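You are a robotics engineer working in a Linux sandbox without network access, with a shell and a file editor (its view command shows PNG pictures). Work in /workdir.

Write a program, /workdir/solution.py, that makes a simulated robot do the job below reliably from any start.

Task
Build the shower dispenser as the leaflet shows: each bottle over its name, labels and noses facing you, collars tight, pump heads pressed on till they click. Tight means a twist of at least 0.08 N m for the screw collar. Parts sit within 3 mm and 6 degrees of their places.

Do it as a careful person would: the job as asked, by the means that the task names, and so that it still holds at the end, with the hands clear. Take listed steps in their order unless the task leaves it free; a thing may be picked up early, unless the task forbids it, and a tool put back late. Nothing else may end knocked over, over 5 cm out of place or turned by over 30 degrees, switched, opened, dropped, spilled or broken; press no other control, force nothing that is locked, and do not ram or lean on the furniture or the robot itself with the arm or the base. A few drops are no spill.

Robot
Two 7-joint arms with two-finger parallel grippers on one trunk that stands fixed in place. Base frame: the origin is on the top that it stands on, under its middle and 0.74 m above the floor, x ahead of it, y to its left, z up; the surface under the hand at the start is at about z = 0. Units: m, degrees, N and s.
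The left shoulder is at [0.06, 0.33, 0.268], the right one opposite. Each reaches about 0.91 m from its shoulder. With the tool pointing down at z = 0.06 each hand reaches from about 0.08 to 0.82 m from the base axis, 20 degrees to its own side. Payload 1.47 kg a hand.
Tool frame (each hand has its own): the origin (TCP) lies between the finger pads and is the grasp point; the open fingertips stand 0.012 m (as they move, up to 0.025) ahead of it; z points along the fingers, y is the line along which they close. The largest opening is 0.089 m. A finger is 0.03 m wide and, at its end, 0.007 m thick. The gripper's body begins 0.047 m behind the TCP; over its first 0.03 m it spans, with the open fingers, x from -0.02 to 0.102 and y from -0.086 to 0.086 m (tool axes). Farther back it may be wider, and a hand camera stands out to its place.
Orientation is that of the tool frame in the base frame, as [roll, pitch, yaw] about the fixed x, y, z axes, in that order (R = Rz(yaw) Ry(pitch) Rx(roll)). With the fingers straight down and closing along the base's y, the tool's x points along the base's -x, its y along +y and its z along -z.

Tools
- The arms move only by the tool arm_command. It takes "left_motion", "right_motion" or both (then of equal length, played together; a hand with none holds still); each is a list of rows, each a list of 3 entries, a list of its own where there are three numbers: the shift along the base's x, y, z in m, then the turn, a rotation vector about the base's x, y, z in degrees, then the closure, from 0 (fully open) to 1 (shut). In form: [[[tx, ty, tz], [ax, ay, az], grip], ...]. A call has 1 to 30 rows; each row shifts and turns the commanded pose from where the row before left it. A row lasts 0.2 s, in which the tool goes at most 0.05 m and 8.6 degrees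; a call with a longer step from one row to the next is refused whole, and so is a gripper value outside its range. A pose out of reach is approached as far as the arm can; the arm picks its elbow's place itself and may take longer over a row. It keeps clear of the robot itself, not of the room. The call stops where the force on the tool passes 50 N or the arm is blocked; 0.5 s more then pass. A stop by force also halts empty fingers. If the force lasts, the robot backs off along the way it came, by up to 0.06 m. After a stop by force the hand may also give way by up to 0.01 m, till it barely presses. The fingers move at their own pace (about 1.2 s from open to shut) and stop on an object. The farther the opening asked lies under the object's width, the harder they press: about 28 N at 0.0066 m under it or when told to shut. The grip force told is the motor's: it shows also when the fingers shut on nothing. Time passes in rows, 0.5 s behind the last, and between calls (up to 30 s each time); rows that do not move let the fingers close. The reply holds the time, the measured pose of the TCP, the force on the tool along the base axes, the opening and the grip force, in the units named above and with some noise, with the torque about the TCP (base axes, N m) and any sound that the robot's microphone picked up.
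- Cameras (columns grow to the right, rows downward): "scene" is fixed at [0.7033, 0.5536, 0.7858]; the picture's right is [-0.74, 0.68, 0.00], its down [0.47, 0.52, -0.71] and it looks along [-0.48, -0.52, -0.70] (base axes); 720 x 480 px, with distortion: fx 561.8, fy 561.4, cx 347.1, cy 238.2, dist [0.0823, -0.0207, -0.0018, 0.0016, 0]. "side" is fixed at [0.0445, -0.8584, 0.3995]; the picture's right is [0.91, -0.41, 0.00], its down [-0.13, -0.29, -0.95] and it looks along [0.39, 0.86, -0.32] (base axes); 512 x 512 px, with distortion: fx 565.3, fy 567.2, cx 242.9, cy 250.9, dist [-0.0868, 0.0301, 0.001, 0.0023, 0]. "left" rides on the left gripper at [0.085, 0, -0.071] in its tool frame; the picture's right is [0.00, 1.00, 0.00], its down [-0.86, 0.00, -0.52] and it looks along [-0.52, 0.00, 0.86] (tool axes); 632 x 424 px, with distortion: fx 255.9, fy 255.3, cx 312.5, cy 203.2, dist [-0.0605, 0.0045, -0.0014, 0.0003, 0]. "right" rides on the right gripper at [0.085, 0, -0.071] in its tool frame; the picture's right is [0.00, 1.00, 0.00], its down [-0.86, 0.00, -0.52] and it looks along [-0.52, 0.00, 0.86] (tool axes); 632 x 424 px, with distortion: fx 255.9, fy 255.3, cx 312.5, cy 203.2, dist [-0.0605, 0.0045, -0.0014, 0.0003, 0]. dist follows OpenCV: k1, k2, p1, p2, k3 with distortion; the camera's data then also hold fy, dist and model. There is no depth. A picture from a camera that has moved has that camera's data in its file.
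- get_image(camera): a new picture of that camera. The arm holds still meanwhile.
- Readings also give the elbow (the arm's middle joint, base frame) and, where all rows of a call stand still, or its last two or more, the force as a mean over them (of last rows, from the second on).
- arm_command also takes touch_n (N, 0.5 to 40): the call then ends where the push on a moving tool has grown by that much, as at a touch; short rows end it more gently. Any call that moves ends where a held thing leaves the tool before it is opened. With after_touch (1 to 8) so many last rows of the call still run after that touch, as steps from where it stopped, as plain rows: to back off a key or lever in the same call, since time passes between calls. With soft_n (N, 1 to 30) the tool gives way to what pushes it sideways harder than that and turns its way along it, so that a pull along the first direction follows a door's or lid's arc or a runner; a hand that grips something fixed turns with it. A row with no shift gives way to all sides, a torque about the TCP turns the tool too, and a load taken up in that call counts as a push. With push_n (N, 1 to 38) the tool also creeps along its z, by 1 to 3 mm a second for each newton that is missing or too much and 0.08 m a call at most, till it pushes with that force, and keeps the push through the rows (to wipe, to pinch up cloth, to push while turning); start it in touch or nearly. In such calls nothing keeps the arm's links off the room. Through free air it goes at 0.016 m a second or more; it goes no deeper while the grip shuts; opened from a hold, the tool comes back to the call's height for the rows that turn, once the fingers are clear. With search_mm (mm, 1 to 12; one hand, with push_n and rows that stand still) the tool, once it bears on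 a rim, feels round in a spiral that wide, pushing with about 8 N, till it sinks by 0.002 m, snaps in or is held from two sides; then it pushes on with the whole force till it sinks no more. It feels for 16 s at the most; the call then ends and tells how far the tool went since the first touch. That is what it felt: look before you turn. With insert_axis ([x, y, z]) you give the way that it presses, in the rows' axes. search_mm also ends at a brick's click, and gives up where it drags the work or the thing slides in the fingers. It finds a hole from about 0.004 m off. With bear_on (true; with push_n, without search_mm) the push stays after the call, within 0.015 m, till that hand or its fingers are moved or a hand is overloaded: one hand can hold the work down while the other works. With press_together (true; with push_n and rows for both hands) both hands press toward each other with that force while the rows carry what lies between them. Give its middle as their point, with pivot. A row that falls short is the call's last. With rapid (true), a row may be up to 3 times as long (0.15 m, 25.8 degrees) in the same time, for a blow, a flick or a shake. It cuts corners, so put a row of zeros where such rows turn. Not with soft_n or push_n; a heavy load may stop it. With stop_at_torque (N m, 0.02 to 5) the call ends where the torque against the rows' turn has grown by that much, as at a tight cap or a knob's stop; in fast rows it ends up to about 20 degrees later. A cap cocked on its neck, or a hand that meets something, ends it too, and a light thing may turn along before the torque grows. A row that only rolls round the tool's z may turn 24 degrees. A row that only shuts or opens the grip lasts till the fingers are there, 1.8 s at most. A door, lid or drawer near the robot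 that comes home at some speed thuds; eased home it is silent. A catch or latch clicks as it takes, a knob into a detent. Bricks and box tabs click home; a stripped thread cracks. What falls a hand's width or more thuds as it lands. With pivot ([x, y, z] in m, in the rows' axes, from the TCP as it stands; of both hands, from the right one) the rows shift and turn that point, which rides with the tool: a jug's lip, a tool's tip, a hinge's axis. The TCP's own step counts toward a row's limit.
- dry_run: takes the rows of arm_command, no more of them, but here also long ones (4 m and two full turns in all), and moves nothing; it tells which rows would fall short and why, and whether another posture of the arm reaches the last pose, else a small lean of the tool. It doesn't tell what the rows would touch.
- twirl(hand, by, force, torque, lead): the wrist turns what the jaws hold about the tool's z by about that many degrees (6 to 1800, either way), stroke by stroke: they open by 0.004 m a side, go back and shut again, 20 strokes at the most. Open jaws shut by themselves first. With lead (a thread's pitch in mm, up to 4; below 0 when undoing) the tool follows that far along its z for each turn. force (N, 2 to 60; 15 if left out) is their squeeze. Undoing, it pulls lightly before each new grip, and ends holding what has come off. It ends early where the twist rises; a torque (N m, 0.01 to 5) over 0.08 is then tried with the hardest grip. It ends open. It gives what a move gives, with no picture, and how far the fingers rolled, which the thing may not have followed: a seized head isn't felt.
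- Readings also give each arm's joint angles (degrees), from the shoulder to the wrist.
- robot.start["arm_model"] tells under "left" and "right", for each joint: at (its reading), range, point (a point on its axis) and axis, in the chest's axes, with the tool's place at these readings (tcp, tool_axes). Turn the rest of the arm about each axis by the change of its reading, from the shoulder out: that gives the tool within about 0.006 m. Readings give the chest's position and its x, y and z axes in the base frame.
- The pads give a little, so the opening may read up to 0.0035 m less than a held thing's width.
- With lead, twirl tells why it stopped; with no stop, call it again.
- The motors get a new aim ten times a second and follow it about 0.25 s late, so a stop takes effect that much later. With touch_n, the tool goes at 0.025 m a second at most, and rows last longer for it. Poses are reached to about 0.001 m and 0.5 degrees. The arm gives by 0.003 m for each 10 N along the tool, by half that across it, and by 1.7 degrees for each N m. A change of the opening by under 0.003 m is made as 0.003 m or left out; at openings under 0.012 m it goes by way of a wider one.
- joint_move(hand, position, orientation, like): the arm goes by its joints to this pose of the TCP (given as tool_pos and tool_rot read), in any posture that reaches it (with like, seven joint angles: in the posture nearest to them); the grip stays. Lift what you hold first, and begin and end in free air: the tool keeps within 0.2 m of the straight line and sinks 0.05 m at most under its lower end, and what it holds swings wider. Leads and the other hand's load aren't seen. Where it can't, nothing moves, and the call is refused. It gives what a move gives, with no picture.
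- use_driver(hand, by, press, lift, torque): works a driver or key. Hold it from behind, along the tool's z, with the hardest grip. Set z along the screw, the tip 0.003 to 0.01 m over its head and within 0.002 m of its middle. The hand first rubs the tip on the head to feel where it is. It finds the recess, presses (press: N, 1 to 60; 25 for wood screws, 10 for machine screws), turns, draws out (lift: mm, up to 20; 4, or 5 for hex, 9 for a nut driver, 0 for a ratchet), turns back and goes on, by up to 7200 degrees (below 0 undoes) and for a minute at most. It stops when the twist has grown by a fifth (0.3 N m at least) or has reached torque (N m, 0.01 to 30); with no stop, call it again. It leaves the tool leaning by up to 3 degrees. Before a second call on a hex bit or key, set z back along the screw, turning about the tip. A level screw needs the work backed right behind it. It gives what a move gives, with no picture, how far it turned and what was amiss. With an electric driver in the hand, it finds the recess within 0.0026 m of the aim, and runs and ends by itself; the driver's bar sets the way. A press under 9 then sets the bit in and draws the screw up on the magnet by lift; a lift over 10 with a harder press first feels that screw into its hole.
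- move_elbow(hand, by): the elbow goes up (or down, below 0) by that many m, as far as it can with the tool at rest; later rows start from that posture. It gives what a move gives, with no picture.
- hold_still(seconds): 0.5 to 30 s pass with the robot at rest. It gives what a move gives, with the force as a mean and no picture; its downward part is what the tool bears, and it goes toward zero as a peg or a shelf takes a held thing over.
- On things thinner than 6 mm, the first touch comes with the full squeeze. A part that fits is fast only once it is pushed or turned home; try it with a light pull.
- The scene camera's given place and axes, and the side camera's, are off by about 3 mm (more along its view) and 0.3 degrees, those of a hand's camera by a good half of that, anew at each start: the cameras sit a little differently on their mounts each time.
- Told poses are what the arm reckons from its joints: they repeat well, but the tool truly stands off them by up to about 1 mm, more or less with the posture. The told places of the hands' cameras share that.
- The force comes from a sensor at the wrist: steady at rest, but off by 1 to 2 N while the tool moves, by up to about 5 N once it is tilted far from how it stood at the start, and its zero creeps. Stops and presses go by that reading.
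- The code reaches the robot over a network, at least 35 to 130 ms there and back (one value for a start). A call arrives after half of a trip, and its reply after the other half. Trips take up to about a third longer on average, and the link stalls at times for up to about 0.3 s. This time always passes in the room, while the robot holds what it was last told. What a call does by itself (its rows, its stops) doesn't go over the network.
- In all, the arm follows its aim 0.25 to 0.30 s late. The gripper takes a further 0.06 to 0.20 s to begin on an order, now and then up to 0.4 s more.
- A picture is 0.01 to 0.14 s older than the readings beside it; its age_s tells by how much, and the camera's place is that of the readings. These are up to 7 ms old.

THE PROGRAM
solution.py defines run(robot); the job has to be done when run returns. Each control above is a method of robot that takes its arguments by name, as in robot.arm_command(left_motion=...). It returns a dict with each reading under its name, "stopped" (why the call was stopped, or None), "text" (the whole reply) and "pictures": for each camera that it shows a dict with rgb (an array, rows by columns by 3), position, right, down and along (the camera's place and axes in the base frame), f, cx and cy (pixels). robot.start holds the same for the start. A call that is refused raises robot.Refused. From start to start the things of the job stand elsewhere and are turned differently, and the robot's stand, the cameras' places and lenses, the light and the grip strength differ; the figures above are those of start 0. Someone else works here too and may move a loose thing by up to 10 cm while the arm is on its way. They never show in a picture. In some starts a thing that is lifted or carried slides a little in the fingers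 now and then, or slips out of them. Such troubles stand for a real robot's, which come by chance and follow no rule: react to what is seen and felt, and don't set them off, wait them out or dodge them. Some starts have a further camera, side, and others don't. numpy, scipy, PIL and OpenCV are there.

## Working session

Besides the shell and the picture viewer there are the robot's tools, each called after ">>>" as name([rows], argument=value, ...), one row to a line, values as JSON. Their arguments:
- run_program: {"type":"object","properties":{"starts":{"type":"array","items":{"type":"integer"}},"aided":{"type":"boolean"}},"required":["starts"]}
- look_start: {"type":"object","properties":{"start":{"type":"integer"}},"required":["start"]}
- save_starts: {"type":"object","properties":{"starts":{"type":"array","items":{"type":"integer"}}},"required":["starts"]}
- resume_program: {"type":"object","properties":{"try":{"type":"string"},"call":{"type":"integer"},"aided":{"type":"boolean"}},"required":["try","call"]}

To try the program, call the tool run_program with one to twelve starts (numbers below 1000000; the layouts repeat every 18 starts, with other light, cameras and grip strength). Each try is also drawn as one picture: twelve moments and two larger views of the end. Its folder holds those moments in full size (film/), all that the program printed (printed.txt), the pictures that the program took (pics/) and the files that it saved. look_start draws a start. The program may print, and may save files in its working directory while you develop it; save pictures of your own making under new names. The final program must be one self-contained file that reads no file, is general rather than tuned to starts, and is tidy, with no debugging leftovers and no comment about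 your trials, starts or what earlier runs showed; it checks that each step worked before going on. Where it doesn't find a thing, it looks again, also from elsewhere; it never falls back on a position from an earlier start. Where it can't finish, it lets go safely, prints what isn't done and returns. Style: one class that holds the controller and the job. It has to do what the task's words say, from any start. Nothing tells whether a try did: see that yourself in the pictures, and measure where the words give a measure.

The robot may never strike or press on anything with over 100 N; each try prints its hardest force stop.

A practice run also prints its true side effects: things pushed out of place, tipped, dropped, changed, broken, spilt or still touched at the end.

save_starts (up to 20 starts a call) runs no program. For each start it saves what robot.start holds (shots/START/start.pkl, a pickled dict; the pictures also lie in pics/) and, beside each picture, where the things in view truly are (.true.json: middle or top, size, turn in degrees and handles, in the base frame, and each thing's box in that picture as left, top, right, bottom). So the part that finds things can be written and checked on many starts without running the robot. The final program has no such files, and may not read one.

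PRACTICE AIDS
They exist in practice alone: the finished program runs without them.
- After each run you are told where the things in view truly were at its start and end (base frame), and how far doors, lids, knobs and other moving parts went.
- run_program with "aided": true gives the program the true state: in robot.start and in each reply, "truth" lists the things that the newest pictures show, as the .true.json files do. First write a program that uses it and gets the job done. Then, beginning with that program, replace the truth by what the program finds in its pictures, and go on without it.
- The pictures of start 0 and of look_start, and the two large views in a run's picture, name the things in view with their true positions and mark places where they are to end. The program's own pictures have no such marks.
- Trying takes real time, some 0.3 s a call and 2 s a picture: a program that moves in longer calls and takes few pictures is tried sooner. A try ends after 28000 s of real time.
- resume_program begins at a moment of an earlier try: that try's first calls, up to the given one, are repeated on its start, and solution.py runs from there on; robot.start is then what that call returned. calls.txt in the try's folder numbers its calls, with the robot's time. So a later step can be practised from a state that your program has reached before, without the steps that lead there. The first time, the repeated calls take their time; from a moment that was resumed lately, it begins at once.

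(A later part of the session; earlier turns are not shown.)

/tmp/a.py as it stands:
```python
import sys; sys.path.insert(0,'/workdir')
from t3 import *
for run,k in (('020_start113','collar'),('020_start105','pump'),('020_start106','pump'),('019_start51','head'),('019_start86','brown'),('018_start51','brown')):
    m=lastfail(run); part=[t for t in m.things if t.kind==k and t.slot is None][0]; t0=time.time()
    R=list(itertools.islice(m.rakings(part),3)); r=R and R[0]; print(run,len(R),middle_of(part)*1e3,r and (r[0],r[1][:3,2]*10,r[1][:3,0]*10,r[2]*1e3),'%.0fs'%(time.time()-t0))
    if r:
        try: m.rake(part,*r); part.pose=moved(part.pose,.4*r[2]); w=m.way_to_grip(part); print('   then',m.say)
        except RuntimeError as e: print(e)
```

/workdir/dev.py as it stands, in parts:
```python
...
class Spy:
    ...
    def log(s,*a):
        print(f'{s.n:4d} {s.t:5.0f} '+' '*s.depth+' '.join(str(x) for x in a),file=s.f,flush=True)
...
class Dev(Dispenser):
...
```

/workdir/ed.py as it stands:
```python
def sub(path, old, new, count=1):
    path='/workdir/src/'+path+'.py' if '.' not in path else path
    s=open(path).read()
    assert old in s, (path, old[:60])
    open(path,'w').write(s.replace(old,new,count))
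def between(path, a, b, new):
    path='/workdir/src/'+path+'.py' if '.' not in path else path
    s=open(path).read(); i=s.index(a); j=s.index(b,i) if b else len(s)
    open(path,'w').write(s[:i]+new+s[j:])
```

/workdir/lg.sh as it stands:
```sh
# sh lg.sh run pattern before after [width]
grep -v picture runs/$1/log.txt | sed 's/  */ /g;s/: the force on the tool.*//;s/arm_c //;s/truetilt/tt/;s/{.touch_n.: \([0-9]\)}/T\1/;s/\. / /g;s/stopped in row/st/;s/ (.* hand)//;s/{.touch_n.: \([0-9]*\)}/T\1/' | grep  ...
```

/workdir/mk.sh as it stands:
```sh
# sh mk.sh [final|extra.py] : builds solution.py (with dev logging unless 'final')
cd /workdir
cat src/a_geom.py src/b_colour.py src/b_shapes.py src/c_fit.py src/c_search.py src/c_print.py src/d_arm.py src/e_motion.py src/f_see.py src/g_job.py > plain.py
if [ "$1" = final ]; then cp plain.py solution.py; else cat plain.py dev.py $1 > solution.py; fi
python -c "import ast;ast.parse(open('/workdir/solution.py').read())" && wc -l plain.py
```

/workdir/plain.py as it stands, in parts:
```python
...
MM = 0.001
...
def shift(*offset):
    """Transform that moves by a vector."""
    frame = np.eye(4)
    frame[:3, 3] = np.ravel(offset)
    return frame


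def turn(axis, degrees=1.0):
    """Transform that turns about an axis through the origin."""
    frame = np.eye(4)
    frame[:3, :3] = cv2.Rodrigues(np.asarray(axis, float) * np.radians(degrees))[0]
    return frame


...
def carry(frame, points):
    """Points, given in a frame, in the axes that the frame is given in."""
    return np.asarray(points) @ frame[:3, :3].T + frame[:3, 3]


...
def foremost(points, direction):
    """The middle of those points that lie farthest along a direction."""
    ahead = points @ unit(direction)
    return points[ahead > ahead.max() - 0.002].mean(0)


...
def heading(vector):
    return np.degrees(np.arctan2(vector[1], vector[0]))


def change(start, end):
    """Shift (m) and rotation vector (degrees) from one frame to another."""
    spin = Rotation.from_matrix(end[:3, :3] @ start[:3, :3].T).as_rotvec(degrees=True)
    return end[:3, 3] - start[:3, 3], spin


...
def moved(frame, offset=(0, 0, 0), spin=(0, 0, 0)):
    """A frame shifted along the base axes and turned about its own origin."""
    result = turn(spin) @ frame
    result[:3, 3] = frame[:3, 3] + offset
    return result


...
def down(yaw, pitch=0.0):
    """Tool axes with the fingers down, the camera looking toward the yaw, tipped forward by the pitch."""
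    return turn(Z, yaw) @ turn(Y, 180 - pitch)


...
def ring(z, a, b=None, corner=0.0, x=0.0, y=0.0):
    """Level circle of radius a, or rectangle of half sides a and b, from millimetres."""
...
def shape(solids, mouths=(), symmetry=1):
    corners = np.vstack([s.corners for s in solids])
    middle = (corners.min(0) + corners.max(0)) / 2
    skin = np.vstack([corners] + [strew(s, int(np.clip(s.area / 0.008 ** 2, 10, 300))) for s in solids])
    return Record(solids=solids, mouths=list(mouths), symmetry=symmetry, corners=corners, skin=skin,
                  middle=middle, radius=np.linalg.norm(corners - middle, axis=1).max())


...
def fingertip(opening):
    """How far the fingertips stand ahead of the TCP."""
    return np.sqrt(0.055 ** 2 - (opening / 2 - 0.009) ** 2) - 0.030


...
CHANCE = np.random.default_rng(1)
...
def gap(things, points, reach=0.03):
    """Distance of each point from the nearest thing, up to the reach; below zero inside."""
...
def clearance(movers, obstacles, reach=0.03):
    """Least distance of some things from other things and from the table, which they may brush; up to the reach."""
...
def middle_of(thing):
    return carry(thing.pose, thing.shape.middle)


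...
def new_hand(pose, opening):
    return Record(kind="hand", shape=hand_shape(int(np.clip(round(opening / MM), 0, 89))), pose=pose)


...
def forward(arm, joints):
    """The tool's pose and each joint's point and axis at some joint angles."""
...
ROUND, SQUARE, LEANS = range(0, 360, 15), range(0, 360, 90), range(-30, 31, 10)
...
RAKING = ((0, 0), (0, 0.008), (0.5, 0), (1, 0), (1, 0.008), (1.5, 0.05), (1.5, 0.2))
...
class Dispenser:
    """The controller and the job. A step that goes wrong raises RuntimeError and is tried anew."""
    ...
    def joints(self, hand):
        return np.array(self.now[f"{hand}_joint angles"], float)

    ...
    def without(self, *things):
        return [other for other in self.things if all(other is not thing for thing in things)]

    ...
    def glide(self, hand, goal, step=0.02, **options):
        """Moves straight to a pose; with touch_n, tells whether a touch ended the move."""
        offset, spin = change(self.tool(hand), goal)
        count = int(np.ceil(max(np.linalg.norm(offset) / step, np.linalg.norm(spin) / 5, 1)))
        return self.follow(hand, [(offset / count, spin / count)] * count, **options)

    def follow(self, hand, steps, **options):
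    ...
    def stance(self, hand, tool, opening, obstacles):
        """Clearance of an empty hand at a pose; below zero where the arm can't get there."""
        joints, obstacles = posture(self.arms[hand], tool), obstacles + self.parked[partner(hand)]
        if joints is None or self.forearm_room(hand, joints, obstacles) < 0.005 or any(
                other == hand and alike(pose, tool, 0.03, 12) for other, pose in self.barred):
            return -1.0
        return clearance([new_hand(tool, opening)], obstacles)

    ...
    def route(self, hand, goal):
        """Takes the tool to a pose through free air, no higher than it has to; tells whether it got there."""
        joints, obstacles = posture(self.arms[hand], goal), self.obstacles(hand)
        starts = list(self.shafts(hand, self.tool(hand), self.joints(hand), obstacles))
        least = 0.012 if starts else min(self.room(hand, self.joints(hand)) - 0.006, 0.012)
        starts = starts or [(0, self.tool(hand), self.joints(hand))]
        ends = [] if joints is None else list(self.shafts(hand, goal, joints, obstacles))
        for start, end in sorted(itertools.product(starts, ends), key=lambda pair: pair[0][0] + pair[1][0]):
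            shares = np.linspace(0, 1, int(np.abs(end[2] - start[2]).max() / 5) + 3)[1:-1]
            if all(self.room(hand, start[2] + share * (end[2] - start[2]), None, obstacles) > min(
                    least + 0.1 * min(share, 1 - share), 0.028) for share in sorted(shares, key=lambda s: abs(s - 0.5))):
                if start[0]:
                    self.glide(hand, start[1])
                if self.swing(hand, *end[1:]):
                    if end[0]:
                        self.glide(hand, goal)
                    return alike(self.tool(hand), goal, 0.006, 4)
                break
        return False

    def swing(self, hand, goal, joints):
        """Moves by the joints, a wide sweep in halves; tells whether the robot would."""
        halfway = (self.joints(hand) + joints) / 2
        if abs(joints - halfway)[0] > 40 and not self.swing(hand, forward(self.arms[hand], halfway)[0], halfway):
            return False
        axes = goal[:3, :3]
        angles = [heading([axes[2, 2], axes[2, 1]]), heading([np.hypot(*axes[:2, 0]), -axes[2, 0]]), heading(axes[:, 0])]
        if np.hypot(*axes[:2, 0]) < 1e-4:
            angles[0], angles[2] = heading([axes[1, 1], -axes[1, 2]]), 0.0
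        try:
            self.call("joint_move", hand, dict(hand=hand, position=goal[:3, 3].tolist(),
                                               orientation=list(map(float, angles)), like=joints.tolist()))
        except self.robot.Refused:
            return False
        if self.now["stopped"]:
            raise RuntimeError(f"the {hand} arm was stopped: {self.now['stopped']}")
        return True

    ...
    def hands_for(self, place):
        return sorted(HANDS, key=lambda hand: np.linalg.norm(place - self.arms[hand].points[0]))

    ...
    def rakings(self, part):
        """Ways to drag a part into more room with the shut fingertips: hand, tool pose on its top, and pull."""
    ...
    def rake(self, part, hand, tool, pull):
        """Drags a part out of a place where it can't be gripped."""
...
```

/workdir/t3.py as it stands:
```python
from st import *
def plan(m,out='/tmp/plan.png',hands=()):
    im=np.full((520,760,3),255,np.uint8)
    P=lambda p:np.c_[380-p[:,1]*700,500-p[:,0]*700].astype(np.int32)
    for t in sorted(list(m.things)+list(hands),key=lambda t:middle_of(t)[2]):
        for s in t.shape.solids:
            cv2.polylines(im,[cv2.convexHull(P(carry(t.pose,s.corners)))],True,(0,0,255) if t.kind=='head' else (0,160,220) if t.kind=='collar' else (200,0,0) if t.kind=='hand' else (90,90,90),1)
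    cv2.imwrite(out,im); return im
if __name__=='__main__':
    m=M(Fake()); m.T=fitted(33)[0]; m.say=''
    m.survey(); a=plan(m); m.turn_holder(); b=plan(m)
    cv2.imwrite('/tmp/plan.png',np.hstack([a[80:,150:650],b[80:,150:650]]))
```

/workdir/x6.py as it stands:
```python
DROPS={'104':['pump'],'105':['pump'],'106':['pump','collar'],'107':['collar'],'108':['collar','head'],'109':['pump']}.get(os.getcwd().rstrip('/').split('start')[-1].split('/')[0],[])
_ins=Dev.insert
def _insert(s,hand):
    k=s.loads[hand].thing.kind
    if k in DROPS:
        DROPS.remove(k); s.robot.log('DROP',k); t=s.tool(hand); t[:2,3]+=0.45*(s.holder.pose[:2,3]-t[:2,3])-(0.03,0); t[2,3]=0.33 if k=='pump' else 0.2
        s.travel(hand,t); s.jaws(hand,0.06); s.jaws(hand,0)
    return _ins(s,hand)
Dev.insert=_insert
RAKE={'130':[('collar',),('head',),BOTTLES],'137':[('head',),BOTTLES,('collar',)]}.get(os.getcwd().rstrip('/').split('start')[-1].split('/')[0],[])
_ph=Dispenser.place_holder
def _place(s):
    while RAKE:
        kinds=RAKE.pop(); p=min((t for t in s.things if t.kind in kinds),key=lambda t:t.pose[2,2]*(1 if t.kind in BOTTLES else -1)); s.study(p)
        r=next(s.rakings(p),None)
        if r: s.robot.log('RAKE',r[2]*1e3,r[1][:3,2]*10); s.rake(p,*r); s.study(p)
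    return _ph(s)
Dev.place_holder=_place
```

```bash
cd /workdir && sh lg.sh 022_start137 'RAKE' 0 16 120 1; sh lg.sh 022_start130 '> rake collar' 0 13 120 1
```

```text
 52 115 RAKE [-50 0 0.] [ 8.2 0.4 -5.7]
 52 115 > rake collar [ 291.3 -128.6 18.6] y134.8 t0.0 q0.54 right
 53 121  r p [ 265 -129.4 118.7] F [0.4 0.3 0.2] o 0.0 
 54 123  r p [ 265.1 -129.3 158.9] F [ 0.2 0.2 -0.6] o 0.0 
 55 126  joint r p [ 350.1 -150.3 400.4] F [ 0.3 0.4 -0.4] o 0.0 
 56 129  joint r p [ 352.6 -404.2 382.2] F [ 0.3 0.1 -0.1] o 0.0 
 57 131  joint r p [ 189.7 -558.9 359.3] F [-0.2 0.4 -0.6] o 0.0 
 58 133  joint r p [ 265.6 -459.5 318.7] F [ 0.1 0.4 -0.1] o 0.0 
 59 135  joint r p [ 294.5 -349.5 291.1] F [0.2 0.2 0.4] o 0.0 
 60 137  joint r p [ 204.1 -120.7 264.9] F [ 1.5 -0.3 -0.4] o 0.0 
 61 139  r p [ 204.2 -121.2 104.5] F [ 1 -0.3 -0.1] o 0.0 
 62 145  r T5 p [ 229.4 -121.3 62.4] F [ 1.2 -0.1 -0.3] o 0.0 
 63 151  r T5 p [ 279.2 -121.7 62.3] F [ 0.8 -0.1 -0.4] o 0.0 
 64 153  r T3 p [ 279 -120.4 50.9] F [ 1.1 -0.2 0.5] o 0.0 st 7
 65 158  r {'push_n': 4} p [ 229 -120.6 46.2] F [ 1.3 0.1 -0.2] o 0.0 
 66 160  r p [ 228.8 -121 62.3] F [ 1.1 0.2 -0.3] o 0.0 
 67 162  r p [ 203.8 -120.7 105.3] F [ 1.5 -0.3 -0.2] o 0.0 
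 111 258 > rake collar [ 338 -244.7 19 ] y46.9 t0.0 q0.40 right
 112 263  r p [ 297.7 -267.1 143.5] F [ 0.2 0.4 -0.3] o 0.0 
 113 265  joint r p [ 249.6 -239.3 105.2] F [ 0.3 0 -0.8] o 0.0 
 114 271  r T5 p [ 274.2 -239.2 62.9] F [ 0.4 0.2 -0.6] o 0.0 
 115 276  r T5 p [ 324 -239.2 62.3] F [ 0.2 0.6 -0.6] o 0.0 
 116 279  r T3 p [ 324.5 -238.2 53.3] F [ 0.3 0.5 -0.7] o 0.0 st 7
 117 284  r {'push_n': 4} p [ 274.3 -238.4 44.6] F [ 0.3 0.5 -0.6] o 0.0 
 118 286  r p [ 274.1 -240.1 62.9] F [ 0.6 0.5 -1 ] o 0.0 
 119 288  r p [ 249.7 -239 104.6] F [ 0.4 0.6 -0.6] o 0.0 
 119 288 > study collar [ 308 -244.7 19 ] y46.9 t0.0 q0.40
 120 292  r p [ 249.4 -239.3 330.5] F [ 0.3 0.3 -0.9] o 0.0 
 121 294  r p [ 249.4 -239.3 330.4] F [ 0.4 0.4 -0.8] o 88.9 
 122 297  joint r p [ 308.6 -272 198.8] F [-0.3 0.1 0.2] o 88.9 
 123 298  r p [ 307.2 -272.4 119.1] F [0.5 0.5 0.1] o 88.9 
```

```bash
cd /workdir && python - <<'E'
from ed import *
between('g_job','    def rakings(self, part):','    def rake(self','''    def rakings(self, part):
        """Ways to drag a part into more room, best with the shut fingertips behind its far edge, else on its top."""
        others, skin = self.without(part), carry(part.pose, part.shape.skin) + 0.002 * Z
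        pulls = [0.05 * turn(Z, toward)[:3, 0] for toward in ROUND]
        pulls = [pull for pull in pulls if all(gap(others, skin + share * pull).min() > -0.001 for share in (0.3, 0.6, 1))]
        pulls.sort(key=lambda pull: -gap(others, middle_of(part) + 0.1 * Z + np.outer((1, 2, 3), pull), 0.12).sum())
        for hook, pull, piece, hand in itertools.product((1, 0), pulls[:5], part.shape.solids, self.hands_for(middle_of(part))):
            spot = foremost(carry(part.pose, piece.corners), Z - 10 * hook * pull) - hook * (0.16 * pull + 0.004 * Z)
            room, tool = self.fingertip_pose(hand, part, spot, pull)
            if room > 0.002:
                yield hand, tool, pull

    def fingertip_pose(self, hand, part, spot, pull):
        """The most room that a shut hand can have while its tip goes from a spot along a pull, and its pose for that."""
        most, best, pose, others = -1, np.zeros(3), None, self.without(part)
        for count in range(240):
            angles = CHANCE.uniform((-50, 0, 0), (50, 65, 360)) if count < 120 else CHANCE.normal(best, 7)
            axes = down(heading(-pull) + angles[0], angles[1]) @ turn(Z, angles[2])
            tool = shift(spot - foremost(carry(axes, ring(fingertip(0) / MM, 15, 7)), -Z)) @ axes
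            room = clearance([new_hand(moved(tool, 0.005 * Z), 0)], [part])
            for share, rise in RAKING:
                if room > most:
                    room = min(room, self.stance(hand, moved(tool, share * pull + rise * Z), 0, others) - 0.08 * rise)
            if room > most:
                most, best, pose = room, angles, tool
        return most, pose

''')
E
sh mk.sh; sed -i 's/rakings(part),3)/rakings(part),1)/; s/r\[2\]\*1e3),/r[2]*1e3,(carry(r[1],fingertip(0)*Z)-middle_of(part))*1e3),/' /tmp/a.py; timeout 570 python /tmp/a.py | sed 's/array//g;s/  */ /g'; sh lg.sh 022_start106 'head slipped' 12 0 150 2;  sh lg.sh 022_start130 'head slipped' 12 0 150 1
```

```text
1998 plain.py
020_start113 1 [ 386.2 -175.7 18.6] ('right', ([ 8.5, -1.8, -4.9]), ([5.2, 1. , 8.5]), ([-50., 0., 0.]), ([ 7. , -5.3, 24.8])) 26s
 then coR4[3s]
020_start105 0 [306.7 -92.5 7.9] [] 73s
020_start106 1 [309.1 -40.6 7.7] ('right', ([ 1.8, 3.4, -9.2]), ([-5.6, 8.1, 1.9]), ([ 43.3, -25. , 0. ]), ([-79.6, 47.4, -1.8])) 86s
 then puNONE
019_start51 1 [ 363.6 -124.6 9.9] ('right', ([-1.4, -3.8, -9.1]), ([ 0.9, 9.1, -4. ]), ([25. , 43.3, 0. ]), ([ 13.9, -15.8, 16.3])) 81s
 then heR10*
019_start86 1 [160.7 -29.8 22.1] ('right', ([-3.9, 4.2, -8.2]), ([-0.3, -9. , -4.5]), ([ 12.9, -48.3, 0. ]), ([35.5, 72.9, 26.6])) 0s
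 then brR11*
018_start51 1 [84.6 62.5 21.3] ('left', ([-7.5, -5.2, -4.1]), ([-2.2, -3.9, 8.9]), ([25. , 43.3, 0. ]), ([-78.4, 2.2, 21. ])) 4s
 then brL19*
 761 1736  r p [ 225.6 -192.2 105.2] F [-0.6 0.4 0.1] o 48.0 
 762 1741  joint r p [ 232.7 -184.6 149.8] F [-0.8 0.3 0.1] o 48.0 
 763 1742  r p [ 232.8 -184.6 109.3] F [-0.7 -0.1 0.3] o 48.0 
 764 1742 < measure d [0.2 0 0 ] [-0 -0 -0.1] q0.52 head [ 203.3 -179.6 18 ] y-90.2 t0.0 q0.64 ERR [ 0.3 0.4 -1 ] dy-0.2 tt 0
 765 1743  r p [ 231.5 -185.1 100.3] F [-0.7 0 0.2] o 48.0 
 766 1750  r T5 p [ 222.2 -182 43.1] F [-0.7 0.2 0.3] o 48.0 
 767 1751  r T5 p [ 221.9 -182 40.7] F [-0.4 0 0.3] o 48.0 
 768 1752  r p [ 221.9 -182.1 40.7] F [-0.5 -0.1 0.3] o 23.6 
 769 1753  r p [ 221.2 -182.1 53.1] F [-0.8 0 0.1] o 23.6 
 769 1753 > insert right
 770 1754  r p [ 221.8 -181.9 93.5] F [-0.5 0.2 0 ] o 23.6 
 771 1756  joint r p [301.9 -1.3 245.3] F [-3.1 2.4 2.3] o 0.0 stopped: the held thing left the tool; the commanded pose is now the measured heard: th
 771 1756 !! insert the head slipped out of the right hand
--
 991 2155  joint l p [412.3 340.2 130.9] F [ 0.4 -0.4 0.2] o 88.8 
 992 2156  l p [412.9 339.5 92.1] F [ 0 -0.5 0.2] o 88.8 
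 993 2156 < study cpu2 head [420.5 348.6 7.7] y-56.0 t89.2 q0.66 ERR [ 0.5 -0.4 -1.3] dy-5.0 tt 90 
 993 2156 < way_to_grip cpu2 way(left fin=False open=0.040 cost=7.2 dir=[ 9.6 -2.6 -0.9])
 993 2156 > take head [420.5 348.6 7.7] y-56.0 t89.2 q0.66 way(left fin=False open=0.040 cost=7.2 dir=[ 9.6 -2.6 -0.9])
 994 2160  l p [412.9 339.6 92.4] F [ 0.2 -0.3 0.2] o 40.0 
 995 2167  joint l p [440.4 339 144.1] F [ 0.3 -0.5 0.1] o 40.0 
 996 2168  l p [439.6 338.4 104.4] F [ 0.2 -0.3 0.3] o 40.0 
 998 2169  l p [440.2 339.8 93.7] F [ 0.1 -0.4 0.2] o 40.0 
 999 2175  l T5 p [443 345.3 33.8] F [ 0.2 -0.1 0.3] o 40.0 
1000 2177  l p [443.2 345.4 34 ] F [ 0.4 -0.2 0.5] o 16.8 
1001 2178  l p [443 345.5 46.7] F [ 0.1 -0.5 0.1] o 0.0 st 2: the held thing left the tool; the commanded pose is now the 
1001 2178 !! take the head slipped out of the left hand
 758 1776 > take head [ 169.4 -229.9 10.9] y-4.8 t180.0 q0.76 way(right fin=False open=0.040 cost=6.1 dir=[-0.9 3.3 9.4])
 759 1780  r p [ 135.1 -187.9 156.2] F [ 0.3 0.8 -0.8] o 40.0 
 760 1786  joint r p [ 180.6 -211 99.9] F [ 0.4 0.5 -0.9] o 40.0 
 761 1786 < measure d [-0.2 -0.2 -0 ] [ 0 -0 -0.2] q0.68 head [ 169.3 -230.1 10.9] y-5.0 t180.0 q0.76 ERR [-0.7 -0.1 -0.1] dy0.0 tt 180
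 762 1786  r p [ 179.3 -214.6 90.9] F [ 0.7 0.4 -0.7] o 39.5 
 763 1793  r T5 p [ 173 -232.5 36 ] F [ 0.4 0.7 -0.8] o 39.5 
 764 1794  r T5 p [ 172.8 -232.8 35.2] F [ 0.6 0.6 -0.9] o 40.0 
 765 1795  r p [ 172.8 -232.8 35.1] F [ 0.4 0.6 -0.6] o 16.9 
 766 1796  r p [ 172.8 -232.8 46.2] F [ 0.5 0.7 -1 ] o 16.9 
 766 1796 > hand_over right
 767 1796 < check_load q0.52 d [-0.1 0 -0.1] [-0.1 -0.1 0.1] head [ 169.5 -230.1 22.1] y-5.0 t179.8 q0.76 ERR [-0.5 -0.1 0.1] dy-0.0 tt 180
 768 1801  r p [ 173.5 -232.9 294.3] F [ 0.5 0.3 -1.1] o 0.0 st 14: the held thing left the tool; the commanded pose is now th heard: thud
 768 1801 !! hand_over the head slipped out of the right hand
```

```bash
cd /workdir && python - <<'E'
from ed import *
sub('e_motion','''                    self.glide(hand, start[1])
                if self.swing''','''                    self.glide(hand, start[1])
                if hand in self.loads and min(start[2][5], end[2][5]) > 15:
                    self.sweep(hand, end[2])
                if self.swing''')
sub('e_motion','''    def swing(self, hand, goal, joints):
        """Moves by the joints, a wide sweep in halves;''','''    def sweep(self, hand, joints):
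        """Takes the tool gently along the way to a posture, so that a load which slips isn't flung."""
        def steps(count):
            poses = [forward(self.arms[hand], each)[0] for each in np.linspace(self.joints(hand), joints, count + 1)]
            return [change(*pair) for pair in itertools.pairwise(poses)]

        pace = np.max(np.linalg.norm(steps(10), axis=2) / (0.028, 7.5))
        self.follow(hand, steps(int(10 * pace) + 1))

    def swing(self, hand, goal, joints):
        """Moves by the joints, a wide swing in halves;''')
E
cat > x7.py <<'E'
_sw=Dispenser.sweep
def _sweep(s,h,j):
    _sw(s,h,j); s.robot.log('SWEEP %.0f'%abs(s.joints(h)-j).max(),s.joints(h)-j,'off %.0f'%(1e3*np.linalg.norm(change(s.tool(h),forward(s.arms[h],j)[0])[0])))
Dev.sweep=_sweep
RAKE={'137':[('head',),('collar',)],'133':[('head',),('collar',)]}.get(os.getcwd().rstrip('/').split('start')[-1].split('/')[0],[])
E
sed -n '/^_ph=/,$p' x6.py >> x7.py; sh mk.sh x7.py; timeout 280 python mock.py 24 32 | cut -c1-200
```

```text
2009 plain.pyTraceback (most recent call last):
  File "/workdir/mock.py", line 48, in <module>
    try: m.run()
         ~~~~~^^
  File "<string>", line 1989, in run
  File "<string>", line 1967, in do_step
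  File "<string>", line 1674, in fetch
  File "<string>", line 1662, in pick_up
  File "<string>", line 1488, in take
  File "<string>", line 303, in in_sight
  File "<string>", line 257, in project
AttributeError: 'types.SimpleNamespace' object has no attribute 'inward'
```

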